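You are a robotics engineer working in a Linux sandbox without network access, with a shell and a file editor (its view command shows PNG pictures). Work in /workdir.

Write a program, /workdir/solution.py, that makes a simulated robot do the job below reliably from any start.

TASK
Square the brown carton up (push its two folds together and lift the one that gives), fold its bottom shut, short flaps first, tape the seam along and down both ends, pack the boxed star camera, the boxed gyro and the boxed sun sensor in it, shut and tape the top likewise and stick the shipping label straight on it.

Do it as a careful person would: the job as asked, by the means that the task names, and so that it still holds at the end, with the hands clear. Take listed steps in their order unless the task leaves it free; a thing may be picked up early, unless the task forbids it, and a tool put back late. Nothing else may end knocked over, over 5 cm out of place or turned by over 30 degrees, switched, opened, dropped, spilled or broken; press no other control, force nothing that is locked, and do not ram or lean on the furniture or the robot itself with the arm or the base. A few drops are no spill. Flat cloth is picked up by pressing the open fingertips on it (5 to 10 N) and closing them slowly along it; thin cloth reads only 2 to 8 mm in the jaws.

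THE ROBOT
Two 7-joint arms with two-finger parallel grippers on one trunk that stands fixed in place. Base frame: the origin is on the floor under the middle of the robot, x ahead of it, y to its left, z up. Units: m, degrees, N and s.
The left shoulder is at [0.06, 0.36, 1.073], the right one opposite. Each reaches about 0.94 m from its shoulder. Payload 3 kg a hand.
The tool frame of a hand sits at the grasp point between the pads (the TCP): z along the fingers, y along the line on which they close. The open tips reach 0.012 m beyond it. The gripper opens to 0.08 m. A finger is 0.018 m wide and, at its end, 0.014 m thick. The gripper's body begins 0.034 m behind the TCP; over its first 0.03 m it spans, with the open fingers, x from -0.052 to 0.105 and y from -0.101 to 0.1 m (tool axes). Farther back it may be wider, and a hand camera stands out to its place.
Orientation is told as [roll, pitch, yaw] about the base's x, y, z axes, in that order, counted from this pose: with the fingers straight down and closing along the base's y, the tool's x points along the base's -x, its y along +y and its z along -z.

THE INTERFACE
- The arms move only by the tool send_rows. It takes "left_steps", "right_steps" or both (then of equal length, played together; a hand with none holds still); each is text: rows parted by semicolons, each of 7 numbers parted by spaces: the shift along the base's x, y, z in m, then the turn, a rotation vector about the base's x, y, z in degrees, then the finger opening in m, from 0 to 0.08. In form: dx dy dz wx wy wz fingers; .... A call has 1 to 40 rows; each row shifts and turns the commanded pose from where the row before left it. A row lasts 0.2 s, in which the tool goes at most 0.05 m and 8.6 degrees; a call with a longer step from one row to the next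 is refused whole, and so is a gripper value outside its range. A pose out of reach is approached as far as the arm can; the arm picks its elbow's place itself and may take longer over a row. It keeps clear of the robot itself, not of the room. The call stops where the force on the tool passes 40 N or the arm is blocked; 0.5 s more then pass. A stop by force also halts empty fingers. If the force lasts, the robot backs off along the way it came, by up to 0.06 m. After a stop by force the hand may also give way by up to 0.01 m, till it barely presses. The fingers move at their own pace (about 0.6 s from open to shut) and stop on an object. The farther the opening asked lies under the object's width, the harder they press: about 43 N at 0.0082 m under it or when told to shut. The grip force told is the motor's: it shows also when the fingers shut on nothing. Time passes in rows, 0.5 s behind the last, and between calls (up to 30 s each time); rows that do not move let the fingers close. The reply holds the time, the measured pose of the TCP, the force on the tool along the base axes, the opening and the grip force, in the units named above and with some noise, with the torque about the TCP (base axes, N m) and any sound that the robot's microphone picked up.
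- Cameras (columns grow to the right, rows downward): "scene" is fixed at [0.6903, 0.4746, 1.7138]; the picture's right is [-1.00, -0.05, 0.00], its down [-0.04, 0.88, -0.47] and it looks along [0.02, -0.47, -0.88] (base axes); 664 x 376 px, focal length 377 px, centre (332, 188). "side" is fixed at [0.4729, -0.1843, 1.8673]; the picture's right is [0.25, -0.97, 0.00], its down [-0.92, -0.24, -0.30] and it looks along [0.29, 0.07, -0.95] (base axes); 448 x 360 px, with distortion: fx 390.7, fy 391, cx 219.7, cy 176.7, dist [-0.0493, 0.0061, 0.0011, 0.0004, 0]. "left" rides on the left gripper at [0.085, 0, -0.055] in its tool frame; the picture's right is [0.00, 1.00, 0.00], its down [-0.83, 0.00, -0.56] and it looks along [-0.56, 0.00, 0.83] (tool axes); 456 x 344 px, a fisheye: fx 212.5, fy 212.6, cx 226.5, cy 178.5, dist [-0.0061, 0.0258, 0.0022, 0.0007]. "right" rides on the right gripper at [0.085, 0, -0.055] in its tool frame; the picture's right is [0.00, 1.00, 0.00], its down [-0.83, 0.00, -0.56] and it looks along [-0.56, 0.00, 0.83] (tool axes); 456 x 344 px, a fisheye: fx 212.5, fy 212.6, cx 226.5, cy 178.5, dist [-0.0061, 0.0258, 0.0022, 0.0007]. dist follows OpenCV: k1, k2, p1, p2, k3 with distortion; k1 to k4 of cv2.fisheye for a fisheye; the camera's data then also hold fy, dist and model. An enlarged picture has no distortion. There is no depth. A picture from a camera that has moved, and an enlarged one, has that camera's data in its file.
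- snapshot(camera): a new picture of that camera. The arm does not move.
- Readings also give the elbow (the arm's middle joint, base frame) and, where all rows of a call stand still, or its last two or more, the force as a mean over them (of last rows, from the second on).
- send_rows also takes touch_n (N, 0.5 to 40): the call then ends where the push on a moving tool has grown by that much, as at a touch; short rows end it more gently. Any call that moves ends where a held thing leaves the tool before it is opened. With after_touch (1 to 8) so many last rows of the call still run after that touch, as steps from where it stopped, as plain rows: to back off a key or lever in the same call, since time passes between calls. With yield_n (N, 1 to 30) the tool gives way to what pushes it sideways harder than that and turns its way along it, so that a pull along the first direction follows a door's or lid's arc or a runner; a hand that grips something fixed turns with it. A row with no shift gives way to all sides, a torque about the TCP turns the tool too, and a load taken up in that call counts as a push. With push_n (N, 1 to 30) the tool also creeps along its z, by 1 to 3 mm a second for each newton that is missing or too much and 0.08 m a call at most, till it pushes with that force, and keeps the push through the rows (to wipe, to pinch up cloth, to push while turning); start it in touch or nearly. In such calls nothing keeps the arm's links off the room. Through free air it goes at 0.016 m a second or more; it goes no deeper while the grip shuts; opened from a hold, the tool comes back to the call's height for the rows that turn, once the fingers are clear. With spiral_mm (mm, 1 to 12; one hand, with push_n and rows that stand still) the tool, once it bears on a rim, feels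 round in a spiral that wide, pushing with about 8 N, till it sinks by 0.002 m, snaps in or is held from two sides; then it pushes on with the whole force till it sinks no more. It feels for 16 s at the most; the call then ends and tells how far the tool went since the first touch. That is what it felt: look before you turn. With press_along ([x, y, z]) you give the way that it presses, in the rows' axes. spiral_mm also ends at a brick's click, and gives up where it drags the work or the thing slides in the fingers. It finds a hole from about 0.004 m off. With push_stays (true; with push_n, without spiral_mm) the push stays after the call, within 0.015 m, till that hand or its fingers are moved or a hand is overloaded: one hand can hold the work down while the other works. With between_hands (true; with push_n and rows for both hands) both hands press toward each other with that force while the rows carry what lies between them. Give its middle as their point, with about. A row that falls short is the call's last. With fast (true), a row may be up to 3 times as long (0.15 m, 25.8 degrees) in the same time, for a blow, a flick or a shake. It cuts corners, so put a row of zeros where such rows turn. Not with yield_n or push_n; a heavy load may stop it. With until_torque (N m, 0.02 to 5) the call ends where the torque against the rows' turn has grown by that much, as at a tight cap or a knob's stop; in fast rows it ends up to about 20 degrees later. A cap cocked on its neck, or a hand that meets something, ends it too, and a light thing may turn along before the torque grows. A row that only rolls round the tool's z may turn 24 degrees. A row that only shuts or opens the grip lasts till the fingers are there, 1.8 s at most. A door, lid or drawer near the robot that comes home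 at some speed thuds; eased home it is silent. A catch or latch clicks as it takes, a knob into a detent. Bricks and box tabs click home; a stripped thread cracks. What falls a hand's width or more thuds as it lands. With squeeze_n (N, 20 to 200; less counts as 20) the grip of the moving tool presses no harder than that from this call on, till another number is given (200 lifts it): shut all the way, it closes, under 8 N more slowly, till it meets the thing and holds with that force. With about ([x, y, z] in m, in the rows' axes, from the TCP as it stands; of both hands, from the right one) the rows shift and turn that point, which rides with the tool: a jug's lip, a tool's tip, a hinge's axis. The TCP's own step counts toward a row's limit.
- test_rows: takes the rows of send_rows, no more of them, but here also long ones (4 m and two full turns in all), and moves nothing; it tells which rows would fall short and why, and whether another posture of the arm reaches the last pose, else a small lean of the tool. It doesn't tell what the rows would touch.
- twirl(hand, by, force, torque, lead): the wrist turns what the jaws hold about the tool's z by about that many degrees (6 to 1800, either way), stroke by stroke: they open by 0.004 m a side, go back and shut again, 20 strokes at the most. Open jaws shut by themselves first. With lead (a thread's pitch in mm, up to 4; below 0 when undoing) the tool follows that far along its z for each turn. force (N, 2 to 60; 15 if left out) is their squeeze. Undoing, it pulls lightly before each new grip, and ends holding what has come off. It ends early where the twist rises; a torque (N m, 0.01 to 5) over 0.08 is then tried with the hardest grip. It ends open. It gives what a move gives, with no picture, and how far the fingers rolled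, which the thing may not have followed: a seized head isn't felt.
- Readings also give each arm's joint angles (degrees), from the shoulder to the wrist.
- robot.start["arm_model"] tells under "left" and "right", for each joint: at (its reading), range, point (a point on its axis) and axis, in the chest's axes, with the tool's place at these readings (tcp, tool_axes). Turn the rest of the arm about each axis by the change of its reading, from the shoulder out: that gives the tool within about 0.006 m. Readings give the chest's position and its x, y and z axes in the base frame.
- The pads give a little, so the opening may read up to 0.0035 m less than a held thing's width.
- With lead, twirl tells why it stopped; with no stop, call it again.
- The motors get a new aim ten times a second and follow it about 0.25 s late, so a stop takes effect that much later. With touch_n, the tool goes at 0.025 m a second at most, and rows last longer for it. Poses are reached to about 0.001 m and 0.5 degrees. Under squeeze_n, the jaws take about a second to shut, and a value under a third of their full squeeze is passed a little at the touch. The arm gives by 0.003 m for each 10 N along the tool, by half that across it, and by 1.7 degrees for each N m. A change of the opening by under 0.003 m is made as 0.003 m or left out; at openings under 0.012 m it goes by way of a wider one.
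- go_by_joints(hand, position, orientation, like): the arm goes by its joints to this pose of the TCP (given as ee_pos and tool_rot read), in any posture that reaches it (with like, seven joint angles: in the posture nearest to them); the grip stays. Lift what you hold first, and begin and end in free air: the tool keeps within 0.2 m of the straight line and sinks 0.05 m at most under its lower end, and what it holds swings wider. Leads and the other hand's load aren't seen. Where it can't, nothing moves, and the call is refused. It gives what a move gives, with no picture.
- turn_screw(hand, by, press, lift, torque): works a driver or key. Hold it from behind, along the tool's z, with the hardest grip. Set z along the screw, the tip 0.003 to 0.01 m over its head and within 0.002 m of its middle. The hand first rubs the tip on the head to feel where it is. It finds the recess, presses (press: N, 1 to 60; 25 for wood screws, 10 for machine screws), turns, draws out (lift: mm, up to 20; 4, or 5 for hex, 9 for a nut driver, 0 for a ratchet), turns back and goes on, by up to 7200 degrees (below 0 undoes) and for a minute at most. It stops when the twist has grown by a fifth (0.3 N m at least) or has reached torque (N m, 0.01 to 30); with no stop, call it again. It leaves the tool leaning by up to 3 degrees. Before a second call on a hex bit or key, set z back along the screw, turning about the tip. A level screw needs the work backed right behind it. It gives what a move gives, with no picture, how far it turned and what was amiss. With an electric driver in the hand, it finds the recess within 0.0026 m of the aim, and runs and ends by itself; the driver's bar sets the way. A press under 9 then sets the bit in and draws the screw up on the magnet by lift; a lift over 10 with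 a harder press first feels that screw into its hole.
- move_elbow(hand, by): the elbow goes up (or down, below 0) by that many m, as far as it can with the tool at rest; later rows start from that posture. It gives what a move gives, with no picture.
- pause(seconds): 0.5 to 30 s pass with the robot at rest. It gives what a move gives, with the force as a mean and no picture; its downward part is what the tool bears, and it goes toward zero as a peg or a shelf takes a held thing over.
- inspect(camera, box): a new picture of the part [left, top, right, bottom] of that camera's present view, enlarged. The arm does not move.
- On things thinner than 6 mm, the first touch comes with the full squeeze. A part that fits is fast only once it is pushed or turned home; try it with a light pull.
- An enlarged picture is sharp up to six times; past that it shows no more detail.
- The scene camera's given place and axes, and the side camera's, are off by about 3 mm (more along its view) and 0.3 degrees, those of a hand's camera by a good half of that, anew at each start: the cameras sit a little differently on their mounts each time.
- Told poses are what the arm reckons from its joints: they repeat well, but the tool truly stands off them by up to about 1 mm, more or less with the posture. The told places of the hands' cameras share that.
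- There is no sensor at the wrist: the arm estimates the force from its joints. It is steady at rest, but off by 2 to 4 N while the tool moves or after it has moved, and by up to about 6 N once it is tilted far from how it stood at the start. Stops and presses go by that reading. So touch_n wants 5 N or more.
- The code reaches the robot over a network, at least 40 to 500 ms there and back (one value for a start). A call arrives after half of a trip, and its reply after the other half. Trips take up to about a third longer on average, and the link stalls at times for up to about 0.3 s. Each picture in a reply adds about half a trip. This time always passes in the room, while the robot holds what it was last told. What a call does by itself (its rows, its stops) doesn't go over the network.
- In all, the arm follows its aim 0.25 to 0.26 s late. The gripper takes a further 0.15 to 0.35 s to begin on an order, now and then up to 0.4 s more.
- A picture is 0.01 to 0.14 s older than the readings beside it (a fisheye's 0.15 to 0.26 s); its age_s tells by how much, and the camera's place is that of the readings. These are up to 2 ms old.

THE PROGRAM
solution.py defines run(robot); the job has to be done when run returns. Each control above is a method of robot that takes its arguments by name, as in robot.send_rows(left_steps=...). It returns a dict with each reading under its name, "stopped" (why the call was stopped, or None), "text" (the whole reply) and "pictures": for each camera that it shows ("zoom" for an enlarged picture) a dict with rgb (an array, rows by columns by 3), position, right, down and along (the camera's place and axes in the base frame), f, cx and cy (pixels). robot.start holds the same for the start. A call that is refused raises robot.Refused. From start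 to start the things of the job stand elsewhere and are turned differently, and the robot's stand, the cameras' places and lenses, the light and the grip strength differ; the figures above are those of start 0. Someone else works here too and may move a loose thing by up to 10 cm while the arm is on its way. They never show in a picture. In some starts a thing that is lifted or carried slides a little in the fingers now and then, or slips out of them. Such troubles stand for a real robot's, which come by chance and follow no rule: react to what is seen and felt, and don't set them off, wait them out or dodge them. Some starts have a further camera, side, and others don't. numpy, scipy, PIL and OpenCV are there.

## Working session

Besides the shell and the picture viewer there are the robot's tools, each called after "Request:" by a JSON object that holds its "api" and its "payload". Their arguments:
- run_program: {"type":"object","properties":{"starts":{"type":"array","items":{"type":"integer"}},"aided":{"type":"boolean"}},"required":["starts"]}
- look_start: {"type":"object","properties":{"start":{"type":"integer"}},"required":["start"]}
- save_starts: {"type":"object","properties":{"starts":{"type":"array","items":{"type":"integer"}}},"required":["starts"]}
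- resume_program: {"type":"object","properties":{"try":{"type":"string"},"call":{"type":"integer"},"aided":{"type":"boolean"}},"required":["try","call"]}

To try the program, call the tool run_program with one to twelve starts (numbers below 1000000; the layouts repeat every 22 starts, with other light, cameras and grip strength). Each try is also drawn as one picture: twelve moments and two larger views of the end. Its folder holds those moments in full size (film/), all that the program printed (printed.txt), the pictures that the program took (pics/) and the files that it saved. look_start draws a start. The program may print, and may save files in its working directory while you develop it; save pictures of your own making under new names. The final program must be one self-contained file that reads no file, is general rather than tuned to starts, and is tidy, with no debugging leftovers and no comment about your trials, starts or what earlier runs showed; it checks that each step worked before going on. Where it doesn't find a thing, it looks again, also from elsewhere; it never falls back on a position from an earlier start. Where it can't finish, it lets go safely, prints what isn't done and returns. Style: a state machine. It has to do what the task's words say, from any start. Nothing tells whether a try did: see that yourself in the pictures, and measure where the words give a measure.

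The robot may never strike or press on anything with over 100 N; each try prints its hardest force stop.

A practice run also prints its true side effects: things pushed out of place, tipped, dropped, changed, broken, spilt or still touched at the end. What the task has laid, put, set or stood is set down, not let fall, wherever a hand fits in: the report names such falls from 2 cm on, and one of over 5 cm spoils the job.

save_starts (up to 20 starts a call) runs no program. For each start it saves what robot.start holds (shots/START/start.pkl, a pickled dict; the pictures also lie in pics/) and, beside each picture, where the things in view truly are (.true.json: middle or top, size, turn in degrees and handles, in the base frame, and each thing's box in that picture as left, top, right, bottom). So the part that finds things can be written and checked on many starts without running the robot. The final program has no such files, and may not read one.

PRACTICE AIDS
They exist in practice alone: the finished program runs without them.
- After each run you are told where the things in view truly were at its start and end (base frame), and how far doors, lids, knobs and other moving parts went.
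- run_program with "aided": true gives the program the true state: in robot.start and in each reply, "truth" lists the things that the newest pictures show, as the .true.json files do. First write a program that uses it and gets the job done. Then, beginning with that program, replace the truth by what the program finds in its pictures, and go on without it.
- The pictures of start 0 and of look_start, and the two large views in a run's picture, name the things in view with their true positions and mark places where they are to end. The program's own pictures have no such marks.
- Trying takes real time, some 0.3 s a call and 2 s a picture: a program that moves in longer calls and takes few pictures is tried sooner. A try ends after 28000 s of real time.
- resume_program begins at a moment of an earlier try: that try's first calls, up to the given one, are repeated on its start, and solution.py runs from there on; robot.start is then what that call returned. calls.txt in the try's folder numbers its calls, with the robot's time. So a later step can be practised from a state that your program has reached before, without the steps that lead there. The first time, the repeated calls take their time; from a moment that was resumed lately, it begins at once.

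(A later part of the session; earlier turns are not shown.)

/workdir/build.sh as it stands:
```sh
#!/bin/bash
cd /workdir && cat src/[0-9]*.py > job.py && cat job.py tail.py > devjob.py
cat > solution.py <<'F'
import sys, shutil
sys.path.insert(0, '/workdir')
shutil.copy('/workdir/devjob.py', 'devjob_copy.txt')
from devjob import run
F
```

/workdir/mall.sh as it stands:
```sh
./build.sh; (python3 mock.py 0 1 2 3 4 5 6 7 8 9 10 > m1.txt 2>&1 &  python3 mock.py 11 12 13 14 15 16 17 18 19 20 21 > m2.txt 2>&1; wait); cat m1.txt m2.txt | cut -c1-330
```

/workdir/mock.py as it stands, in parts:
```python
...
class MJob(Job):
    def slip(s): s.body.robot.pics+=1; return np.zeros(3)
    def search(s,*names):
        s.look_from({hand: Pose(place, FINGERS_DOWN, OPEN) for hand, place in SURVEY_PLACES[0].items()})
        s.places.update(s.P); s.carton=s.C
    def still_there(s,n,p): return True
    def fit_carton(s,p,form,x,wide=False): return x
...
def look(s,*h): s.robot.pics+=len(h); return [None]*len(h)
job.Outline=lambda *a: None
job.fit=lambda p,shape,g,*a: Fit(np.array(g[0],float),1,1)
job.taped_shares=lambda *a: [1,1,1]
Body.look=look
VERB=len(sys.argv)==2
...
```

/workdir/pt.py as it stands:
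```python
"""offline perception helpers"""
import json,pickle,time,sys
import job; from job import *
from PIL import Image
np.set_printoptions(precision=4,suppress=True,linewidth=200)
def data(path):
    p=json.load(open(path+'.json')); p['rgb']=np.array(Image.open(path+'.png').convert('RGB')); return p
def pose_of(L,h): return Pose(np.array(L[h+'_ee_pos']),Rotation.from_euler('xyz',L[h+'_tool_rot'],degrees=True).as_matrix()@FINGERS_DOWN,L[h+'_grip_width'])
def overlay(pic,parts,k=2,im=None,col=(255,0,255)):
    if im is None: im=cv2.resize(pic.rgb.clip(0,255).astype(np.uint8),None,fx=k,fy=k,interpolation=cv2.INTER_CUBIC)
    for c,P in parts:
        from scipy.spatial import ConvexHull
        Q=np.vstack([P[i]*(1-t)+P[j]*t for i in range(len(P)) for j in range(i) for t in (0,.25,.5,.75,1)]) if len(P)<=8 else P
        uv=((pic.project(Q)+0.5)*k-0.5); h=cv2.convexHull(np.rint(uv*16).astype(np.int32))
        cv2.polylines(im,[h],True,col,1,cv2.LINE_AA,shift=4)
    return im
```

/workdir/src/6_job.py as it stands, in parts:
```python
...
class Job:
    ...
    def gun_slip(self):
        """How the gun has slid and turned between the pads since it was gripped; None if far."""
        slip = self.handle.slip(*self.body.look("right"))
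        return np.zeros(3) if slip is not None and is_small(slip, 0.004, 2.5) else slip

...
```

```bash
cd /workdir && sed -n 292,432p src/6_job.py
```

```text
        if self.form == "flat":
            room += [squaring_room(self.work_y), sliding_room(self.carton, self.work_y)]
        return np.vstack(room)

    def needed_room(self):
        return np.vstack([self.work_room()] + [self.gun_room(x) for x in self.gun_places()])

    def gun_places(self):
        """Where the gun belongs and where it lies."""
        return self.gun_taken_from[:1] + [self.places["tape gun"]]

    @staticmethod
    def gun_room(x):
        return np.vstack([skin(gun_blocks(x), 0.03), low_points(solo("right", gun_grip(x, 0.05)))])

    def gun_spot(self):
        """The nearest place for the gun that is out of the work's way, if possible without moving a box."""
        gun, arm = self.places["tape gun"], self.body.arms["right"]
        room = self.work_room()
        room = room[room[:, 1] < self.work_y - 0.1]
        if clearance(room, gun_blocks(gun)) > 0.008:
            return gun

        def cost(x):
            points = self.gun_room(x)
            return np.linalg.norm(x[:2] - gun[:2]) + sum(0.15 for name in BOXES if clearance(points, self.blocks(name)) < 0.012)

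        spots = [vec(x, y, turn) for x in np.arange(0.68, 0.81, 0.03) for y in np.arange(0.075 - self.edges["right"], gun[1], 0.02)
                 for turn in {0, gun[2]}]
        for x in sorted(spots, key=cost):
            if clearance(room, gun_blocks(x)) > 0.02 and arm.posture(shifted(gun_grip(x, 0.05), UP * 0.16)) is not None:
                return x
        raise Trouble("there is no room to work")

    def better_moved_now(self, name):
        """Whether a box can be gripped now, but not for packing once the carton stands open."""
        x = self.places[name]
        later = self.blocks(*self.places.keys() - {name}) + standing_blocks("top", vec(*PACKING_PLACE, 0, 0, 0, -35, -35))
        return (self.best_grip(name, x, packing_grips(name), later)[0] is None
                and self.best_grip(name, x, moving_grips(name), self.obstacles(name))[0] is not None)

    def make_room(self):
        """Move one thing that is in the work's way: first the boxes, then the gun."""
        self.choose_spots()
        gun_spot = self.gun_spot()
        needed = np.vstack([self.needed_room(), self.gun_room(gun_spot)])
        work = np.vstack([self.work_room(), self.gun_room(gun_spot)])
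        for name in BOXES:
            if clearance(work, self.blocks(name)) < 0.008 or self.better_moved_now(name):
                self.move_box_aside(name, needed)
                return "make_room"
        if gun_spot is self.places["tape gun"]:
            return "square_up"
        self.reach_for_gun()
        self.take_gun()
        self.put_on_table(gun_spot, gun_grip(gun_spot, 0.05))
        return "make_room"

    # ------------------------------------------------------------ states: the carton

    def square_up(self):
        body, before = self.body, self.carton

        def from_now(stages):
            return [stage._replace(opening=max(stage.opening, before[3])) for stage in stages]

        sliding, opening = from_now(SLIDING), from_now(OPENING)
        self.travel(both_shifted(squaring_step(before, self.work_y, sliding[0]), up=0.14))
        x = self.fit_carton(body.look(*HANDS), self.form, before)
        if x is None or moved(before, x):
            return "survey" if self.form == "flat" else "check_squared"
        x = self.carton = (before + x) / 2
        steps = [squaring_step(x, self.work_y, stage) for stage in sliding]
        body.move([both_shifted(steps[0], up=0.012)], speed=0.15)
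        body.move(steps[:2], speed=0.025)
        body.move(squaring_steps(x, self.work_y, sliding[1:5]), speed=0.1)
        body.move(steps[5:], speed=0.02, dwell=1)
        if self.form == "flat" and body.force("left")[1] - body.force("right")[1] < 12:
            raise Trouble("the hands do not feel the carton's folds")
        body.move(squaring_steps(x, self.work_y, opening), speed=0.06, dwell=5)
        body.persist(squaring_steps(x, self.work_y, EASING), speed=0.08)
        body.move([both_shifted(body.aim, up=0.04, outward=0.025)])
        return "check_squared"

    def check_squared(self):
        self.see_carton(("lying", (WORK_X, self.work_y, 0, 78)), ("lying", (WORK_X, self.work_y, 0, 25)),
                        ("lying", self.carton))
        if self.carton[3] < 8:
            self.form, self.carton[3] = "flat", 2
            return "survey"
        if self.carton[3] < 60:
            return "square_up"
        self.tick_off("squaring")
        return "tip_over"

    def tip_over(self):
        body, tip = self.body, tipping(self.form, self.carton, self.work_y if self.form == "lying" else self.upend_y)
        beside = tipping_step(tip, 0, 0.018)
        self.travel(both_shifted(beside, up=0.1, outward=0.02))
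        body.move([beside], speed=0.15)
        body.move([tipping_step(tip, 0, -0.007)], speed=0.03, dwell=1)
        if body.force("left")[1] - body.force("right")[1] < 10:
            raise Trouble("the hands do not feel the carton's walls")
        arc = [tipping_step(tip, share, -0.007, tip.height) for share in np.linspace(0, 1, 7)]
        body.persist(arc + [tipping_step(tip, 1, -0.007, lift=0.008)], speed=0.1, spin=30)
        body.move([tipping_step(tip, 1, -0.007)], speed=0.02)
        body.move([tipping_step(tip, 1, 0.02)], speed=0.05)
        body.move([both_shifted(body.aim, up=0.1, outward=0.04)])
        return "check_tipped"

    def check_tipped(self):
        before = self.form
        self.see_carton({"lying": ("bottom", (WORK_X, self.work_y, 0, 0, 0, 0, 0, 0)),
                         "bottom": ("on end", (WORK_X + 0.01, self.upend_y, 0)),
                         "on end": ("top", (WORK_X + 0.01, self.upend_y, 90, 0, 0, 0, 0, 0))}[before], (before, self.carton))
        if self.form in (before, "on end"):
            return "tip_over"
        return "fold_short_flaps" if self.form == "bottom" else "spread_flaps"

    def fold_short_flaps(self):
        body, step = self.body, partial(short_flap_step, *self.rim())
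        self.travel(both_shifted(step(0, 0.045, 30, 0.04), up=0.07))
        down = [step(angle, 0.045, 30) for angle in range(60, 91, 15)] + [
            step(*stage) for stage in ((105, 0.045, 25), (120, 0.045, 17), (135, 0.044, 10), (150, 0.042, 3), (166, 0.04, 0))]
        body.move([step(0, 0.045, 30, 0.02)] + [step(angle, 0.045, 30) for angle in range(0, 60, 15)], speed=0.08)
        body.move(down, speed=0.06, dwell=20)
        body.move(down[::-1], speed=0.08)
        body.move([both_shifted(body.aim, up=0.1, outward=0.1)])
        self.carton[4:6] = 90
        self.see_carton()
        if min(self.carton[4:6]) < 60:
            raise Trouble("a short flap has sprung back")
        return "turn_for_taping"

    def drag(self, hand, short, to):
        """Pinch a flap and draw the carton to another place and turn."""
        body, x = self.body, self.carton
        angle, grip = (x[4], 0.04) if short else (np.clip(x[7], -15, 5), OPEN)
        way = [flap_pinch(placed(at, RIM[self.form])[0], at[2], short, angle, 0.0) for at in np.linspace(x[:3], to, 9)]
        self.travel({OTHER[hand]: self.parked(OTHER[hand])})
        self.travel({hand: shifted(way[0], way[0].R[:, 2] * -0.06, grip)})
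```

```bash
cd /workdir && cat src/3_things.py
```

```text
# ---------------------------------------------------------------- the things on the table

Box = namedtuple("Box", "colour size")
BOXES = {"gyro": Box("blue", vec(0.075, 0.052, 0.04)), "sun sensor": Box("yellow", vec(0.07, 0.045, 0.032)),
         "star camera": Box("green", vec(0.095, 0.052, 0.042))}
HALF_LENGTH, HALF_WIDTH, CARD, FLAP = 0.11, 0.075, 0.0035, 0.075
HALF_TUBE = 0.1265
RIM = {"bottom": TABLE + 0.1735, "top": TABLE + 0.0995}
FEEDER_TOP, LABEL_HEIGHT = TABLE + 0.075, RIM["top"] + 0.006
LABEL_THIRD, LABEL_HALF_WIDTH = 0.038, 0.038
GUN_HUB = vec(0.036, 0.0085, 0)
LOOSE_THINGS = ("tape gun", "label feeder", *BOXES)
CIRCLE = np.array([vec(cos(a), sin(a), 0) for a in range(0, 360, 15)])


def placed(x, height=TABLE):
    """Origin and axes of a thing whose parameters begin with x, y and turn."""
    return vec(x[0], x[1], height), rot_z(x[2])


def box_blocks(name, x):
    size = BOXES[name].size
    return [block(*placed(x, x[3]), size * (-0.5, -0.5, 0), size * (0.5, 0.5, 1))]


def box_shape(name, x):
    return [(BOXES[name].colour, corners(box_blocks(name, x)[0]))]


def gun_blocks(x):
    return [block(*placed(x), (-0.153, -0.028, 0.013), (-0.026, -0.006, 0.045)),
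            block(*placed(x), (-0.002, -0.046, 0), (0.074, 0.063, 0.056)),
            block(*placed(x), (-0.018, -0.03, 0), (0.09, 0.047, 0.056)),
            block(*placed(x), (-0.04, -0.063, 0), (0.154, -0.005, 0.056))]


def gun_shape(x):
    origin, M = placed(x)
    hub = origin + M @ GUN_HUB
    roll = np.vstack([hub + CIRCLE * 0.054 + UP * z for z in (0.005, 0.053)])
    return [("red", corners(gun_blocks(x)[0])), (None, roll), ("red", hub + CIRCLE * 0.037 + UP * 0.056)]


def label_corners(origin, M):
    """The flat label, with its barcode end toward -x of these axes."""
    half = vec(1.5 * LABEL_THIRD, LABEL_HALF_WIDTH, 0)
    return corners(block(origin, M, -half, half))


def feeder_blocks(x):
    return [block(*placed(x), (-0.03, -0.06, 0), (0.085, 0.06, 0.074)),
            block(*placed(x), (-0.057, -0.038, 0.07), (0, 0.038, 0.075))]


def feeder_shape(x):
    label = placed(x, FEEDER_TOP)
    return [("dark", corners(feeder_blocks(x)[0])), (None, label_corners(*label)),
            ("red", corners(block(*label, (-0.0115, -0.0335, 0), (0.0045, 0.0335, 0))))]


def leaflet_plane(x):
    origin, M = placed(x, TABLE + 0.133)
    return origin, M @ rot_y(36)


def leaflet_blocks(x):
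    return [block(*leaflet_plane(x), (-0.005, -0.21, -0.165), (0.01, 0.21, 0.165))]


def leaflet_shape(x):
    return [("card", corners(block(*leaflet_plane(x), (0, low, -0.148), (0, high, -0.078))))
            for low, high in ((0.06, 0.145), (-0.153, -0.052))]


def tube_ring(x):
    """The four folds of the carton lying on a long wall (middle x[:2]), opened from flat by the angle x[3]."""
    origin, M = placed(x)
    half = M[:, 1] * (HALF_LENGTH + CARD * sin(x[3]))
    rise = 2 * HALF_WIDTH * (UP * sin(x[3]) - M[:, 1] * cos(x[3])) + UP * 2 * CARD
    return np.array([origin - half, origin + half, origin + half + rise, origin - half + rise])


def tube_shape(x):
    ring, along = tube_ring(x), rot_z(x[2])[:, 0] * HALF_TUBE
    return [("card", np.vstack([ring[[i - 1, i]] + along, ring[[i - 1, i]] - along])) for i in range(4)]


def tube_blocks(x):
    origin, M = placed(x)
    ring = (tube_ring(x) - origin) @ M
    return [block(origin, M, ring.min(0) - (HALF_TUBE, 0, 0), ring.max(0) + (HALF_TUBE, 0, 0))]


def on_end_blocks(x):
    """The carton standing on a short wall (walls' middle x[:2]), its open end toward -x of its axes."""
    return [block(*placed(x), (-HALF_TUBE, -HALF_WIDTH - CARD, 0), (0.058, HALF_WIDTH + CARD, 2 * (HALF_LENGTH + CARD)))]


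def on_end_shape(x):
    return [("card", corners(on_end_blocks(x)[0]))]


def standing_shape(end, x):
    """The carton with this end up. x: middle, turn, shear, and how far the short and the long flaps lean in.

    The seam runs along y of its axes; of each pair of flaps, the one on the positive side comes first.
    """
    rim, M = placed(x, RIM[end])
    seam, across = M[:, 1], rot_z(x[2] + x[3])[:, 0]
    ring = np.array([i * (HALF_LENGTH + CARD) * seam + j * (HALF_WIDTH + CARD) * across for i in (-1, 1) for j in (-1, 1)])
    parts = [np.vstack([ring + rim + UP * CARD, ring + placed(x)[0]])]
    for lean, side in zip(x[4:6], (1, -1)):
        edge = rim + side * (HALF_LENGTH + CARD / 2) * seam + np.outer((-1, 1), across * HALF_WIDTH)
        parts.append(np.vstack([edge, edge + FLAP * (UP * cos(lean) - side * seam * sin(lean))]))
    for lean, side in zip(x[6:8], (1, -1)):
        edge = rim + UP * CARD + side * (HALF_WIDTH + CARD / 2) * across + np.outer((-1, 1), seam * HALF_LENGTH)
        parts.append(np.vstack([edge, edge + FLAP * (UP * cos(lean) - side * M[:, 0] * sin(lean))]))
    return [("card", points) for points in parts]


def standing_blocks(end, x):
    origin, M = placed(x)
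    parts = [(points - origin) @ M for _, points in standing_shape(end, x)]
    return [block(origin, M, points.min(0), points.max(0)) for points in parts]


def label_on(x):
    """Where the label lies on the shut carton. Its place and turn on the top follow the carton's own parameters."""
    middle, M = placed(x)
    return vec(*(middle + M[:, :2] @ x[8:10])[:2], x[2] - 90 + x[10])


def labelled_shape(x):
    return standing_shape("top", x) + [("paper", label_corners(*placed(label_on(x), LABEL_HEIGHT)))]


Model = namedtuple("Model", "shape blocks steps stiffness", defaults=[1])
MODELS = {"tape gun": Model(gun_shape, gun_blocks, (0.01, 0.01, 6)),
          "label feeder": Model(feeder_shape, feeder_blocks, (0.008, 0.008, 8)),
          "leaflet": Model(leaflet_shape, leaflet_blocks, (0.01, 0.02, 5)),
          **{name: Model(partial(box_shape, name), partial(box_blocks, name), (0.01, 0.01, 15, 0)) for name in BOXES},
          "flat": Model(tube_shape, tube_blocks, (0.015, 0.015, 6, 0)),
          "lying": Model(tube_shape, tube_blocks, (0.01, 0.01, 4, 8)),
          "on end": Model(on_end_shape, on_end_blocks, (0.01, 0.01, 4)),
          **{end: Model(partial(standing_shape, end), partial(standing_blocks, end), (0.008, 0.008, 4, 2, 12, 12, 12, 12),
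                        vec(1, 1, 1, 1, 35, 35, 35, 35)) for end in RIM},
          "labelled": Model(labelled_shape, partial(standing_blocks, "top"), (0.008, 0.008, 4, 2, 0, 0, 0, 0, 0.01, 0.01, 6))}


def first_guesses(name, pictures, hidden):
    """For each place where the thing's colour shows, some parameters to start a fit from."""
    def spots(colour, height, *areas):
        return distinct([spot for p in pictures for spot in p.spots(colour, height, *areas, hidden=hidden)[:3]])

    if name in BOXES:
        colour, size = BOXES[name]
        return [[(*spot, turn, TABLE) for turn in (0, 45, 90, 135)] for spot in spots(colour, size[2] * 0.8, 6e-4)]
    if name == "tape gun":
        return [[(*(spot - rot_z(turn)[:2] @ GUN_HUB), turn) for turn in range(-180, 180, 30)]
                for spot in spots("red", 0.05, 2.5e-3)]
    if name == "label feeder":
        return [[(*spot, turn) for turn in range(-180, 180, 45)] for spot in spots("red", FEEDER_TOP - TABLE, 3e-4, 2e-3)]
    if name == "leaflet":
        return [[(*(spot + (0.067, side)), 0)] for spot in spots("card", 0.04, 2e-3, 0.012) for side in (0.1, -0.1)]
    return [[(*(spot + 0.075 * rot_z(turn)[:2, 1]), turn, 2) for turn in (0, -30, 30)] for spot in spots("card", 0.01, 0.03)]


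def find(name, pictures, hidden=(), decoys=(), near=None):
    """Parameters of the thing, or of the carton in this form, from a fit near a place or anywhere; None if unseen."""
    groups = first_guesses(name, pictures, hidden) if near is None else [near]
    shape, _, steps, stiffness = MODELS[name]
    fits = [fit(pictures, shape, guesses, steps, hidden, decoys, stiffness) for guesses in groups]
    if name == "leaflet":
        return best_fit([f for f in fits if f.x[0] > 0.9 and abs(f.x[2]) < 40], 0.5, 0.2)
    return best_fit(fits, 0.7 if name in LOOSE_THINGS else 0.85 if name == "labelled" else 0.9)


def lies_at(name, x, picture):
    """Whether the picture from the hand that grips a thing shows it in this place."""
    if name in BOXES:
        seen = fit([picture], MODELS[name].shape, [x], MODELS[name].steps)
        return seen.match > 0.7 and np.linalg.norm(seen.x[:2] - x[:2]) < 0.012
    origin, M = placed(x)
    handle, beyond_it = picture.sample(picture.maps["red"], origin + np.array(
        [[M @ (along, across, 0.045) for across in np.linspace(-0.022, -0.012, 9)] for along in (-0.05, -0.016)])).mean(1)
    return handle > 0.5 > beyond_it


def distinct(spots, apart=0.04):
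    kept = []
    for spot in spots:
        if all(np.linalg.norm(spot - other) > apart for other in kept):
            kept.append(spot)
    return kept


def best_fit(fits, match, seen=0.4):
    """Parameters of the best of the fits that explain the pictures well enough, or None."""
    good = [f for f in fits if f.match > match and f.seen > seen]
    return max(good, key=lambda f: f.match * f.seen).x if good else None


def table_reach(picture, side, hidden):
    """How far the table reaches to this side: up to the first long, straight step into the dark."""
    grid = table_grid(0.54, 0.86, 0.36, 0.84, 0.004) * (1, side, 1)
    shade = np.log(picture.sample(picture.rgb, grid).sum(2) + 10)
    shade = np.ma.masked_where(hits(picture.eye, grid, picture.hidden + hidden), shade)
    steps = shade[4:] - shade[:-4]
    edge = (np.ma.median(steps, axis=1).filled(0) < -0.18) & (steps.count(axis=1) > 12)
    return abs(grid[2 + np.argmax(edge), 0, 1])


def taped_shares(pictures, top, M):
    """How much of the far end, the seam and the near end looks warmer than the card beside it, as tape does."""
    across, seam = M[:, 0], M[:, 1]
    ends = [(top + seam * side * (HALF_LENGTH + CARD) - np.outer(np.linspace(0.01, 0.04, 12), UP), seam * side)
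            for side in (-1, 1)]
    shares = []
    for line, normal in (ends[0], (top + np.outer(np.linspace(-0.1, 0.1, 40), seam), UP), ends[1]):
        taped = np.zeros(len(line), bool)
        for p in pictures:
            if unit(p.eye - line[0]) @ normal > 0.2:
                warmth = p.sample(p.maps["warmth"], line + across * vec(-0.055, 0.055, -0.01, 0.01)[:, None, None])
                taped |= warmth[2:].min(0) > warmth[:2].mean(0) + 0.06
        shares.append(taped.mean())
    return shares
```

```bash
cd /workdir && cat src/2_vision.py; cat lp.py; cat t52.py | head -30
```

```text
# ---------------------------------------------------------------- seeing

def ramp(x, middle, width):
    return np.clip((x - middle) / width + 0.5, 0, 1)


class Picture:
    """One picture of a hand camera, with a map from 0 to 1 for each colour of interest."""

    def __init__(self, data, hidden, white=None):
        self.rgb = cv2.GaussianBlur(np.asarray(data["rgb"], np.float32), (0, 0), 0.6)
        self.eye = np.array(data["position"], float)
        self.axes = nearest_rotation(np.column_stack([data["right"], data["down"], data["along"]]))
        self.focal, self.centre = vec(data["f"], data.get("fy", data["f"])), vec(data["cx"], data["cy"])
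        self.fisheye = data.get("model") == "fisheye"
        self.dist = np.array(data["dist"], float) if data.get("dist") is not None else np.zeros(5)
        self.hidden = hidden
        self.white = self.table_colour() if white is None else white
        self.maps = self.colour_maps()

    def project(self, points):
        """Pixel places of points, with the pixels' middles at whole numbers."""
        x, y, z = np.moveaxis((points - self.eye) @ self.axes, -1, 0)
        k, r = self.dist, np.hypot(x, y) + 1e-12
        if self.fisheye:
            t = np.arctan2(r, z)
            scale = t * (1 + k[0] * t ** 2 + k[1] * t ** 4 + k[2] * t ** 6 + k[3] * t ** 8) / r
        else:
            z = z.clip(1e-3)
            scale = (1 + k[0] * (r / z) ** 2 + k[1] * (r / z) ** 4) / z
        return np.stack([x * scale, y * scale], -1) * self.focal + self.centre - 0.5

    def sample(self, image, points):
        """The image's values at a grid of points, zero outside the picture."""
        uv = self.project(points).astype(np.float32)
        return cv2.remap(image, uv[..., 0], uv[..., 1], cv2.INTER_LINEAR)

    def table_colour(self):
        colours = self.sample(self.rgb, table_grid(0.55, 0.88, -0.55, 0.55, 0.01)).reshape(-1, 3)
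        plain = (colours.max(1) > 60) & (colours.min(1) > 0.7 * colours.max(1))
        return np.median(colours[plain], axis=0)

    def colour_maps(self):
        r, g, b = np.moveaxis((self.rgb + 2) / (self.white + 2), -1, 0)
        greenness, warmth = (2 * g - r - b) / (r + g + b), (r - b) / (r + b)
        lit = (self.rgb.max(2) > 12).astype(np.float32)
        maps = {"red": ramp(-greenness, 0.135, 0.1) * (warmth > 0.08),
                "green": ramp(greenness, 0.11, 0.08) * (g > r) * (g > b),
                "yellow": ramp(greenness, 0.075, 0.05) * (r >= g) * (warmth > 0.12),
                "blue": ramp(-warmth, 0.21, 0.1) * (b > g)}
        vivid = cv2.dilate(np.max(list(maps.values()), axis=0).astype(np.float32), np.ones((3, 3)))
        maps["card"] = ramp(warmth, 0.12, 0.08) * (1 - vivid)
        maps["dark"] = ramp(-(r + g + b) / 3, -0.62, 0.2) * ramp(-warmth, -0.03, 0.06) * (1 - vivid)
        maps["paper"] = 1 - ramp(warmth, 0.11, 0.08) * (1 - maps["red"])
        maps = {name: (m * lit).astype(np.float32) for name, m in maps.items()}
        for name in ("green", "yellow", "blue"):
            maps[name] = filled(maps[name])
        maps["vivid"] = np.max([maps[name] for name in ("red", "green", "yellow", "blue")], axis=0)
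        maps["lit"], maps["warmth"] = cv2.erode(lit, np.ones((5, 5))), warmth.astype(np.float32)
        return maps

    def spots(self, colour, height, least_area, most_area=1.0, hidden=()):
        """Places of the colour's patches over the table, taken to lie at this height, the largest first."""
        step = 0.004
        grid = table_grid(0.46, 1.1, -0.72, 0.66, step) + UP * height
        patches = (self.sample(self.maps[colour], grid) > 0.5) & ~hits(self.eye, grid, [*self.hidden, *hidden])
        _, _, stats, middles = cv2.connectedComponentsWithStats(patches.astype(np.uint8))
        areas = stats[1:, cv2.CC_STAT_AREA] * step ** 2
        return [grid[int(middles[1 + i, 1]), int(middles[1 + i, 0]), :2] for i in np.argsort(-areas)
                if least_area <= areas[i] <= most_area]


def table_grid(x0, x1, y0, y1, step):
    x, y = np.meshgrid(np.arange(x0, x1, step), np.arange(y0, y1, step))
    return np.stack([x, y, np.full_like(x, TABLE)], -1)


def filled(colour_map):
    """The map with each patch filled out to its convex outline, so that a box's white sticker counts too."""
    patches = cv2.morphologyEx((colour_map > 0.5).astype(np.uint8), cv2.MORPH_CLOSE, np.ones((3, 3)))
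    inside = np.zeros_like(patches)
    for outline in cv2.findContours(patches, cv2.RETR_EXTERNAL, cv2.CHAIN_APPROX_SIMPLE)[0]:
        cv2.fillConvexPoly(inside, cv2.convexHull(outline), 1)
    return np.maximum(colour_map, cv2.erode(inside, np.ones((3, 3))))


def hits(eye, points, blocks, margin=0.003):
    """Whether the rays from the eye through the points meet any of the blocks."""
    hit = np.zeros(points.shape[:-1], bool)
    rays = (points - eye).astype(np.float32)
    for b in blocks:
        origin, per = (eye - b.centre) @ b.R, 1 / (rays @ b.R.astype(np.float32) + 1e-9)
        middle, span = -origin.astype(np.float32) * per, (b.half + margin).astype(np.float32) * np.abs(per)
        enter, leave = middle - span, middle + span
        enter = np.maximum(np.maximum(enter[..., 0], enter[..., 1]), enter[..., 2])
        hit |= np.minimum(np.minimum(leave[..., 0], leave[..., 1]), leave[..., 2]) > np.maximum(enter, 0)
    return hit


class Window:
    """The part of a picture round a thing, as a pinhole view that scores outlines drawn into it.

    A pixel scores +1 for a colour that it has, -1 for one that it lacks, and 0 where something else is in the way.
    """

    SIZE = 240

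    def __init__(self, picture, middle, radius, colours, hidden, decoys):
        distance = np.linalg.norm(middle - picture.eye)
        self.eye, self.axes = picture.eye, axes_from((middle - picture.eye) / distance, picture.axes[:, 1] + 1e-3)
        reach = min(radius / np.sqrt(max(distance ** 2 - radius ** 2, 1e-6)), 1.5)
        self.focal = self.SIZE / 2 / reach
        self.pixel = distance / self.focal
        u, v = np.meshgrid(*[np.arange(self.SIZE) - self.SIZE / 2] * 2)
        points = self.eye + np.stack([u, v, np.full_like(u, self.focal)], -1) @ self.axes.T * self.pixel

        def covered(blocks):
            coarse = hits(self.eye, points[::2, ::2], blocks).astype(np.uint8)
            return cv2.resize(cv2.dilate(coarse, np.ones((2, 2))), u.shape, interpolation=cv2.INTER_NEAREST) > 0

        known = (picture.sample(picture.maps["lit"], points) > 0.9) & ~covered(picture.hidden + hidden)
        vivid, decoy = picture.sample(picture.maps["vivid"], points), covered(decoys)
        self.scores = {}
        for colour in colours:
            has = picture.sample(picture.maps[colour], points)
            score = (2 * has - 1) * known * (1 - (vivid - has).clip(0))
            score[decoy] = score[decoy].clip(None, 0)
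            self.scores[colour] = cv2.GaussianBlur(score.astype(np.float32), (0, 0), 1.0)

    def masks(self, parts):
        """Where each colour shows when the convex parts are painted in their order."""
        seen = (np.vstack([points for _, points in parts]) - self.eye) @ self.axes
        uv = (seen[:, :2] / seen[:, 2:].clip(0.01) * self.focal + self.SIZE / 2).clip(-2000, 2000)
        uv, first = np.rint(uv * 16).astype(np.int32), 0
        canvas, numbers = np.zeros((self.SIZE, self.SIZE), np.uint8), {c: i + 1 for i, c in enumerate(self.scores)}
        for colour, points in parts:
            cv2.fillConvexPoly(canvas, cv2.convexHull(uv[first:first + len(points)]), numbers.get(colour, 0), shift=4)
            first += len(points)
        return {colour: canvas == number for colour, number in numbers.items()}

    def score(self, parts):
        return sum(self.scores[c][mask].sum() for c, mask in self.masks(parts).items()) * self.pixel ** 2

    def agreement(self, parts):
        """Areas that agree with the outline, that disagree in and just round it, and of the whole outline."""
        right = wrong = whole = 0
        for colour, mask in self.masks(parts).items():
            score = self.scores[colour]
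            around = (cv2.dilate(mask.astype(np.uint8), np.ones((21, 21))) > 0) & ~mask
            right += score[mask].clip(0).sum()
            wrong += score[around].clip(0).sum() - score[mask].clip(None, 0).sum()
            whole += mask.sum()
        return vec(right, wrong, whole) * self.pixel ** 2


Fit = namedtuple("Fit", "x match seen")


def climb(value, x, steps, halvings):
    """Pattern search for the greatest value near x."""
    x, steps = np.array(x, float), np.array(steps, float)
    best = value(x)
    for _ in range(halvings):
        for _ in range(12):
            before = x
            for move in np.diag(steps)[steps > 0]:
                for trial in (x + move, x - move):
                    if (v := value(trial)) > best:
                        x, best = trial, v
                        break
            if x is before:
                break
            if (v := value(2 * x - before)) > best:
                x, best = 2 * x - before, v
        steps = steps / 2
    return best, x


def fit(pictures, shape, guesses, steps, hidden=(), decoys=(), stiffness=1):
    """The parameters with which shape(x), a list of coloured convex parts, best explains the pictures.

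    The stiffer a parameter, the more evidence it takes to move it from the first guess.
    """
    def windows(xs, margin):
        parts = [part for x in xs for part in shape(x)]
        points = np.vstack([p for _, p in parts])
        middle = (points.min(0) + points.max(0)) / 2
        radius = np.linalg.norm(points - middle, axis=1).max() + margin
        colours = sorted({c for c, _ in parts if c})
        return [Window(p, middle, radius, colours, list(hidden), list(decoys)) for p in pictures]

    def valuer(views, guess):
        expected = np.where(np.greater(stiffness, 1), guesses[0], guess)

        def value(x):
            parts = shape(x)
            return sum(w.score(parts) for w in views) - 3e-6 * (np.abs(x - expected) * stiffness / steps.clip(1e-9)).sum()
        return value

    guesses, steps = np.array(guesses, float), np.array(steps, float)
    views = windows(guesses, 0.04)
    x = max((climb(valuer(views, g), g, steps, 3) for g in guesses), key=lambda found: found[0])[1]
    views = windows([x], 0.015)
    x = climb(valuer(views, x), x, steps / 4, 5)[1]
    areas = np.array([w.agreement(shape(x)) for w in views])
    right, wrong, _ = areas.sum(0)
    return Fit(x, right / (right + wrong + 1e-9), (areas[:, 0] / (areas[:, 2] + 1e-9)).max())


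class Outline:
    """The edge of a held thing's colour as the hand's camera saw it at the grip, to tell how it has slipped since."""

    STEPS = vec(0.004, 0.004, 4)
    STIFFNESS = vec(0.17, 0.17, 0.03)

    def __init__(self, picture, pose, colour, part):
        self.colour = colour
        self.tool = Pose((pose.p - picture.eye) @ picture.axes, picture.axes.T @ pose.R, 0)
        points = skin([part._replace(half=part.half + 0.003)], 0.0015)
        depths = self.depths(picture, self.edges(picture), points)
        on_edge = np.abs(depths) < 0.8
        self.points, self.gripped = (points[on_edge] - pose.p) @ pose.R, depths[on_edge]

    def edges(self, picture):
        """How many pixels deep each pixel lies in the colour, below zero outside it."""
        inside = (picture.maps[self.colour] > 0.5).astype(np.uint8)
        return cv2.distanceTransform(inside, cv2.DIST_L2, 5) - cv2.distanceTransform(1 - inside, cv2.DIST_L2, 5)

    @staticmethod
    def depths(picture, edges, points):
        lit, depths = (picture.sample(image, points[None])[0] for image in (picture.maps["lit"], edges))
        return np.where((lit > 0.99) & ~hits(picture.eye, points, picture.hidden, 0.002), depths, np.nan)

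    def slip(self, picture):
        """The thing's shift along the tool's x and z and its turn between the pads; None if it is not seen there."""
        edges = self.edges(picture)
        pose = Pose(picture.eye + picture.axes @ self.tool.p, picture.axes @ self.tool.R, 0)

        def value(slip):
            held = slipped(pose, slip)
            errors = self.depths(picture, edges, held.p + self.points @ held.R.T) - self.gripped
            return -np.nan_to_num(np.log1p(errors ** 2), nan=1.5).mean() - np.abs(slip / self.STEPS) @ self.STIFFNESS

        guesses = itertools.product((0,), (0, -0.006, 0.006), (0, -6, 6, -15, 15))
        best, slip = max((climb(value, guess, self.STEPS, 6) for guess in guesses), key=lambda found: found[0])
        return slip if best > -2.4 else None
from t40 import *
import re,glob
def snaps(run):
    """call number -> picture path (no extension)"""
    log=open(f'runs/{run}/log.txt').read().split('\n')
    s=[int(re.findall(r'\[(\d+) ',l)[0]) for l in log if ' snap ' in l and l.lstrip().startswith('[')]
    pics=[f[:-4] for f in sorted(glob.glob(f'runs/{run}/pics/*.png'),key=lambda f:int(f.split('/')[-1].split('_')[0])) if '/000_' not in f]
    return dict(zip(s,pics[-len(s):]))
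def pic(run,n,grip=0.08):
    S=snaps(run); hand=S[n].split('_')[-1]
    first=[f for f in S.values() if f.endswith(hand)][0]
    w=Picture(data(first),[]).white
    d=data(S[n]); return Picture(d,hand_blocks(hand_of(d,grip),camera=False),w)
def mp(p,*names,k=1):
    return cv2.resize((np.dstack([p.maps[n] for n in names]+[p.maps['red']*0]*(3-len(names)))*255).clip(0,255).astype(np.uint8),None,fx=k,fy=k)
from pt import *
import glob,warnings
warnings.simplefilter('ignore')
def own(d):
    R=nearest_rotation(np.column_stack([d['right'],d['down'],d['along']]))@CAMERA_AXES.T
    return hand_blocks(Pose(vec(*d['position'])-R@CAMERA_AT,R,0.08),camera=False)
def prof(p,side):
    grid=table_grid(0.54,0.86,0.36,0.84,0.004)*(1,side,1)
    shade=np.log(p.sample(p.rgb,grid).sum(2)+10)
    shade[hits(p.eye,grid,p.hidden)|(p.sample(p.maps['lit'],grid)<0.9)]=np.nan
    st=np.nanmedian(shade[4:]-shade[:-4],axis=1); y=np.abs(grid[2:-2,0,1])
    a=np.abs(np.nan_to_num(st))
    pk=[(round(y[i],3),round(float(st[i]),2)) for i in range(1,len(a)-1) if a[i]>0.025 and a[i]==a[max(0,i-4):i+5].max()]
    return ' '.join(f'{u}:{v}' for u,v in pk[:3])
for r in sorted(glob.glob('runs/05[13]*')+glob.glob('runs/042*')+glob.glob('runs/048*')):
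    out=[]
    for h,side in SIDE.items():
        fs=sorted(glob.glob(f'{r}/pics/*_{h}.png')); fs=[f for f in fs if '/000_' not in f]
        if not fs: continue
        d=data(fs[0][:-4]); out.append(f"{prof(Picture(d,own(d)),side):40s}")
    print(r[5:].ljust(12),' | '.join(out))
```

```bash
cd /workdir && cat src/4_body.py
```

```text
# ---------------------------------------------------------------- moving

class Knock(Trouble):
    """An arm has run into something, which is not to be repeated often."""


def trouble_from(stop):
    return Knock(stop) if "limit" in stop or "blocked" in stop else Trouble(stop)


def solo(hand, *poses):
    return [{hand: pose} for pose in poses]


def both_shifted(step, up=0.0, outward=0.0):
    return {hand: shifted(pose, UP * up + LEFT * SIDE[hand] * outward) for hand, pose in step.items()}


class Body:
    """The robot. A step of a move gives a pose for one hand or for both."""

    ROW_TIME = 0.2
    SAFE_HEIGHT = 1.07

    def __init__(self, robot):
        self.robot, self.readings = robot, dict(robot.start)
        self.arms = {hand: Arm(robot.start, hand) for hand in HANDS}
        self.aim = {hand: gripping(self.pose(hand), OPEN) for hand in HANDS}
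        self.load = {hand: np.empty((0, 3)) for hand in HANDS}
        self.white, self.heard = {}, ""

    def pose(self, hand):
        turn = Rotation.from_euler("xyz", self.readings[hand + "_tool_rot"], degrees=True).as_matrix()
        return Pose(vec(*self.readings[hand + "_ee_pos"]), turn @ FINGERS_DOWN, self.readings[hand + "_grip_width"])

    def joints(self, hand):
        return vec(*self.readings[hand + "_joint angles"])

    def force(self, hand):
        return vec(*self.readings[hand + "_force"])

    def blocks(self, hand):
        return hand_blocks(self.pose(hand)) + self.arms[hand].link_blocks(self.joints(hand))

    def wait(self, seconds):
        self.readings.update(self.robot.pause(seconds=seconds))

    def look(self, *hands):
        return [self.picture(hand, self.robot.snapshot(camera=hand)["pictures"][hand]) for hand in hands]

    def picture(self, hand, data):
        picture = Picture(data, hand_blocks(self.pose(hand), camera=False) + self.blocks(OTHER[hand]),
                          self.white.get(hand))
        self.white[hand] = picture.white
        return picture

    def move(self, steps, speed=0.24, spin=42, dwell=0, touch=None):
        """Go straight from step to step. With touch, tell whether a push of that many newtons ended the move."""
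        paths = {hand: [self.aim[hand]] for hand in HANDS if any(hand in step for step in steps)}
        for step in steps:
            ends = {hand: step.get(hand, path[-1]) for hand, path in paths.items()}
            n = max(strides(paths[h][-1], ends[h], speed * self.ROW_TIME, spin * self.ROW_TIME) for h in paths)
            for hand, path in paths.items():
                path += divided(path[-1], ends[hand], n)
        for path in paths.values():
            path += path[-1:] * dwell
        for first in range(0, len(path) - 1, 40):
            if self.send({hand: path[first:first + 41] for hand, path in paths.items()}, touch):
                return True
        return False

    def persist(self, steps, **how):
        """A move that must not be left half way: after one knock, it goes on slowly from where the hands are."""
        try:
            self.move(steps, **how)
        except Knock:
            distances = [sum(np.linalg.norm(pose.p - self.aim[hand].p) for hand, pose in step.items()) for step in steps]
            self.move(steps[np.argmin(distances):], speed=0.03)

    def holds(self, hand):
        return len(self.load[hand]) > 0

    def send(self, paths, touch):
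        def row(hand, a, b):
            return " ".join(f"{v:.5f}" for v in (*(b.p - a.p), *rot_vector(b.R @ a.R.T), 0 if self.holds(hand) else b.grip))

        rows = {hand + "_steps": "; ".join(map(partial(row, hand), path, path[1:])) for hand, path in paths.items()}
        reply = self.robot.send_rows(**rows, **({"touch_n": touch} if touch else {}))
        self.readings.update(reply)
        self.heard = " ".join(line for line in reply["text"].splitlines() if line.startswith("heard"))
        self.aim.update({hand: path[-1] for hand, path in paths.items()})
        short = any(np.linalg.norm(self.pose(hand).p - self.aim[hand].p) > 0.025 for hand in paths)
        if not reply["stopped"] and not short:
            return False
        self.aim = {hand: gripping(self.pose(hand), self.aim[hand].grip) for hand in HANDS}
        if touch and "as much as was asked" in (reply["stopped"] or ""):
            return True
        raise trouble_from(reply["stopped"] or "a pose is out of reach")

    def set_grip(self, hand, grip):
        self.move(solo(hand, gripping(self.aim[hand], grip)), dwell=3)

    def let_go(self, hand, opening):
        self.load[hand] = np.empty((0, 3))
        self.set_grip(hand, opening)

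    def back_off(self):
        """Free the hands from whatever they touch and raise them. A hand that holds something goes straight up."""
        for hand in HANDS:
            if not self.holds(hand):
                self.set_grip(hand, min(self.pose(hand).grip + 0.015, OPEN))
        self.move([{hand: shifted(aim, UP * 0.025 - aim.R[:, 2] * (0 if self.holds(hand) else 0.02))
                    for hand, aim in self.aim.items()}], speed=0.05)
        self.move([{hand: self.arms[hand].lifted(aim, self.SAFE_HEIGHT) for hand, aim in self.aim.items()}], speed=0.12)

    def go_by_joints(self, hand, pose, like, splits=3):
        """Go to the pose in a posture like this one; in two legs where the tool would dip or the robot finds no way."""
        arm = self.arms[hand]
        postures = np.linspace(self.joints(hand), like, 13)
        heights = [arm.forward(q)[0][2] for q in postures]
        level = min(heights[0], heights[-1])
        if splits < 2 or min(heights) > level - 0.03:
            try:
                return self.swing_to(hand, pose, like)
            except self.robot.Refused:
                if not splits:
                    raise
        self.go_by_joints(hand, arm.lifted(Pose(*arm.forward(postures[6])[:2], 0), level), postures[6], splits - 1)
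        self.go_by_joints(hand, pose, like, splits - 1)

    def swing_to(self, hand, pose, like):
        angles = Rotation.from_matrix(pose.R @ FINGERS_DOWN).as_euler("xyz", degrees=True)
        reply = self.robot.go_by_joints(hand=hand, position=pose.p.tolist(), orientation=angles.tolist(),
                                        like=[float(a) for a in like])
        self.readings.update(reply)
        arrived = not reply["stopped"] and strides(self.pose(hand), pose, 0.004, 2) == 1
        self.aim[hand] = gripping(pose if arrived else self.pose(hand), self.aim[hand].grip)
        if reply["stopped"]:
            raise trouble_from(reply["stopped"])

    def swept(self, hand, poses):
        return np.vstack([hand_points(poses)] + [pose.p + self.load[hand] @ pose.R.T for pose in poses])

    def route(self, hand, goal, obstacles):
        """Three poses that lead to the goal, as low as is clear of the obstacles."""
        start, arm = self.aim[hand], self.arms[hand]
        needed = min(0.03, clearance(self.swept(hand, [start, goal]), obstacles)) - 0.004
        for height in (0, 0.92, 0.97, 1.02, 1.07, 1.12):
            route = [arm.lifted(start, height), arm.lifted(goal, height), goal]
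            if clearance(self.swept(hand, densely([start, *route])), obstacles) >= needed:
                break
        return route

    def travel(self, goals, obstacles, like=None):
        """Bring the hands to their goals through free air, by the joints where rows would end in a poor posture."""
        routes = {}
        for hand, goal in goals.items():
            arm, route = self.arms[hand], self.route(hand, goal, obstacles)
            best = arm.posture(goal) if like is None else arm.inverse(goal, like, ease=0)
            if best is None:
                raise Trouble("a pose is out of reach")
            reached = arm.follow(self.joints(hand), route)
            if reached is None or like is not None or arm.strain(reached) > arm.strain(best) + 2:
                self.change_posture(hand, goal, best)
                route = self.route(hand, goal, obstacles)
            routes[hand] = route
        self.move([{hand: route[i] for hand, route in routes.items()} for i in range(3)])
        self.aim.update({hand: gripping(self.pose(hand), goal.grip) for hand, goal in goals.items()})

    def change_posture(self, hand, goal, posture):
        """High above the table, go by the joints to a pose from which rows lead to the goal in this posture."""
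        def ways_aloft(pose, q):
            for outward in (0.25, 0.1, -1):
                x, y, z = pose.p
                aloft = Pose(vec(min(x, 0.72), SIDE[hand] * max(SIDE[hand] * y, outward), max(z, self.SAFE_HEIGHT)), *pose[1:])
                way = [arm.lifted(pose, 0.95), arm.drawn_in(aloft)]
                reached = arm.follow(q, way)
                if reached is not None:
                    return way, reached
            return [arm.lifted(pose, 1.0)], q

        arm = self.arms[hand]
        self.move(solo(hand, *ways_aloft(self.aim[hand], self.joints(hand))[0]))
        way, like = ways_aloft(goal, posture)
        self.go_by_joints(hand, way[-1], like)

    def keep_posture(self, hand, like=None):
        """Where the arm has drifted from its best posture, or from the one asked for, bring it back in place."""
        arm, pose, q = self.arms[hand], self.aim[hand], self.joints(hand)
        best = arm.posture(pose) if like is None else arm.inverse(pose, like, ease=0)
        if best is not None and (arm.strain(q) > arm.strain(best) + 1.5 if like is None else np.abs(q - best).max() > 20):
            self.go_by_joints(hand, pose, best)
```

```bash
cd /workdir && python3 - <<'E'
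s=open('mock.py').read()
s=s.replace("def slip(s): s.body","def gun_slip(s): s.body")
s=s.replace("s.places.update(s.P); s.carton=s.C\n","s.places.update(s.P); s.carton=s.C; return [None,None]\n")
s=s.replace("job.Outline=lambda *a: None","job.Outline=lambda *a: None\njob.lies_at=lambda *a: True\nEDGE={0:(.54,.66),5:(.54,.66),14:(.54,.66),19:(.54,.66),4:(.59,.61),17:(.44,.76)}\njob.table_reach=lambda p,side,h: EDGE.get(n,(.64,.56))[0 if side>0 else 1]")
open('mock.py','w').write(s)
E
bash mall.sh | grep -v "joints?"
```

```text
0 last finish y 0.02 -0.03 0.02 t 693 cpu 8 gyro:l0 (0.62 0.39 0) sun :l0 (0.74 0.50 270) tape:r0 (0.77 -0.36 0) tape:r0 (0.77 -0.36 0) gyro:l28 sun :l28 star:r12 tape:r0 (0.76 -0.35 -7) {'take_label': 2}
1 last finish y 0.02 0.0 0.02 t 657 cpu 7 tape:r0 (0.80 -0.32 0) tape:r0 (0.80 -0.32 0) gyro:l28 sun :l28 star:r12 tape:r0 (0.70 -0.21 4) {'take_label': 2}
2 last finish y 0.02 -0.04 0.02 t 664 cpu 9 star:r-10 (0.70 -0.52 45) tape:r0 (0.80 -0.32 0) tape:r0 (0.80 -0.32 0) gyro:l28 sun :l28 star:r12 tape:r0 (0.76 -0.26 8) {'tape': -7, 'take_label': 2}
3 last finish y 0.02 0.0 0.02 t 670 cpu 8 star:r0 (0.66 -0.44 225) tape:r0 (0.80 -0.32 0) tape:r0 (0.80 -0.32 0) gyro:l28 sun :l28 star:r12 tape:r0 (0.81 -0.23 2) {'take_label': 2}
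4 last finish y 0.02 -0.03 0.02 t 666 cpu 8 gyro:l0R (0.58 0.54 135) tape:r0 (0.71 -0.35 0) tape:r0 (0.71 -0.35 0) gyro:l28 sun :l28 star:r12 tape:r0 (0.71 -0.31 8) {'take_label': 2}
   !! short tape right [ 0.7839 -0.3208  0.9769] [-12.  70.  10.  29.  31. 108.  45.]
5 last finish y 0.02 -0.05 0.02 t 683 cpu 9 gyro:l0R (0.58 0.36 180) sun :l10 (0.58 0.50 225) tape:r0 (0.80 -0.36 0) tape:r0 (0.80 -0.36 0) gyro:l28 sun :l28 star:r12 tape:r0 (0.72 -0.36 6) {'tape': 5, 'take_label': 2}
6 last finish y 0.02 -0.02 0.02 t 695 cpu 8 sun :l40 (0.62 0.48 45) tape:r0 (0.80 -0.45 5) tape:r0 (0.80 -0.45 5) gyro:l28 sun :l28 star:r12 tape:r0 (0.75 -0.25 5) {'take_label': 2}
7 last finish y 0.02 -0.03 0.02 t 669 cpu 11 gyro:l-10L (0.70 0.45 225) tape:r0 (0.80 -0.32 0) tape:r0 (0.80 -0.32 0) gyro:l28 sun :l28 star:r12 tape:r0 (0.80 -0.24 27) {'take_label': 2}
8 last finish y 0.02 -0.03 0.02 t 668 cpu 10 sun :l0 (0.74 0.55 0) tape:r0 (0.80 -0.32 0) tape:r0 (0.80 -0.32 0) gyro:l28 sun :l28 star:r12 tape:r0 (0.74 -0.25 16) {'take_label': 2}
9 last finish y 0.02 0.03 0.02 t 720 cpu 11 gyro:l0 (0.62 0.38 45) sun :l-20 (0.66 0.52 180) tape:r0 (0.80 -0.49 0) star:r0 (0.58 -0.41 0) tape:r0 (0.80 -0.49 0) gyro:l28 sun :l28 star:r12 tape:r0 (0.70 -0.21 0) {'make_room': 8, 'take_label': 2}
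10 last finish y 0.02 0.01 0.02 t 666 cpu 9 star:r0 (0.70 -0.52 45) tape:r0 (0.80 -0.32 0) tape:r0 (0.80 -0.32 0) gyro:l28 sun :l28 star:r12 tape:r0 (0.78 -0.21 5) {'square_up': 8, 'take_label': 2}
11 last finish y 0.02 -0.02 0.02 t 698 cpu 8 gyro:l0R (0.62 0.38 315) sun :l40 (0.74 0.59 0) tape:r0 (0.80 -0.32 0) tape:r0 (0.80 -0.32 0) gyro:l28 sun :l28 star:r12 tape:r0 (0.75 -0.25 5) {'take_label': 2}
12 last finish y 0.02 -0.03 0.02 t 671 cpu 7 gyro:l0 (0.70 0.38 270) tape:r0 (0.80 -0.32 0) tape:r0 (0.80 -0.32 0) gyro:l28 sun :l28 star:r12 tape:r0 (0.73 -0.26 5) {'take_label': 2}
13 last finish y 0.02 -0.03 0.02 t 683 cpu 10 gyro:l0R (0.70 0.45 315) sun :l0 (0.58 0.38 225) tape:r0 (0.80 -0.32 0) tape:r0 (0.80 -0.32 0) gyro:l28 sun :l28 star:r12 tape:r0 (0.78 -0.27 12) {'take_label': 2}
14 last finish y -0.05 -0.03 -0.05 t 686 cpu 8 gyro:l-10 (0.58 0.29 180) sun :r-20 (0.58 -0.45 180) tape:r0 (0.80 -0.38 -10) tape:r0 (0.80 -0.38 -10) gyro:l28 sun :r28 star:r12 tape:r0 (0.76 -0.34 -10) {'take_label': 2}
15 last finish y 0.02 -0.03 0.02 t 671 cpu 9 gyro:l0 (0.62 0.38 135) sun :l20 (0.70 0.52 180) tape:r0 (0.84 -0.34 -12) gyro:l28 sun :l28 star:r12 tape:r0 (0.84 -0.34 -12) {'take_label': 2}
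16 last finish y 0.02 -0.01 0.02 t 684 cpu 8 gyro:l0 (0.70 0.48 0) star:r0 (0.70 -0.52 225) tape:r0 (0.80 -0.32 0) tape:r0 (0.80 -0.32 0) gyro:l28 sun :l28 star:r12 tape:r0 (0.75 -0.24 10) {'take_label': 2}
17 last finish y 0.02 -0.03 0.02 t 705 cpu 9 gyro:r40L (0.58 -0.45 45) sun :l0 (0.74 0.36 270) tape:r0 (0.87 -0.46 -10) gyro:r28 sun :l28 star:r12 tape:r0 (0.87 -0.46 -10) {'take_label': 2}
18 last finish y 0.02 -0.03 0.02 t 668 cpu 9 star:r0 (0.70 -0.52 315) tape:r0 (0.80 -0.32 0) tape:r0 (0.80 -0.32 0) gyro:l28 sun :l28 star:r12 tape:r0 (0.74 -0.27 4) {'take_label': 2}
19 last finish y 0.02 -0.03 0.02 t 708 cpu 11 gyro:l0 (0.70 0.39 0) sun :l0R (0.58 0.50 90) star:r-30 (0.78 -0.59 0) tape:r0 (0.77 -0.38 -4) tape:r0 (0.77 -0.38 -4) gyro:l28 sun :l28 star:r12 tape:r0 (0.74 -0.36 -4) {'make_room': 8, 'take_label': 2}
20 last finish y 0.02 0.01 0.02 t 700 cpu 9 gyro:l40 (0.58 0.59 135) tape:r0 (0.80 -0.32 0) tape:r0 (0.80 -0.32 0) gyro:l28 sun :l28 star:r12 tape:r0 (0.77 -0.21 12) {'take_label': 2}
21 last finish y 0.02 -0.02 0.02 t 687 cpu 9 sun :l40 (0.78 0.59 135) tape:r0 (0.80 -0.32 0) tape:r0 (0.80 -0.32 0) gyro:l28 sun :l28 star:r12 tape:r0 (0.80 -0.23 20) {'take_label': 2}
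```

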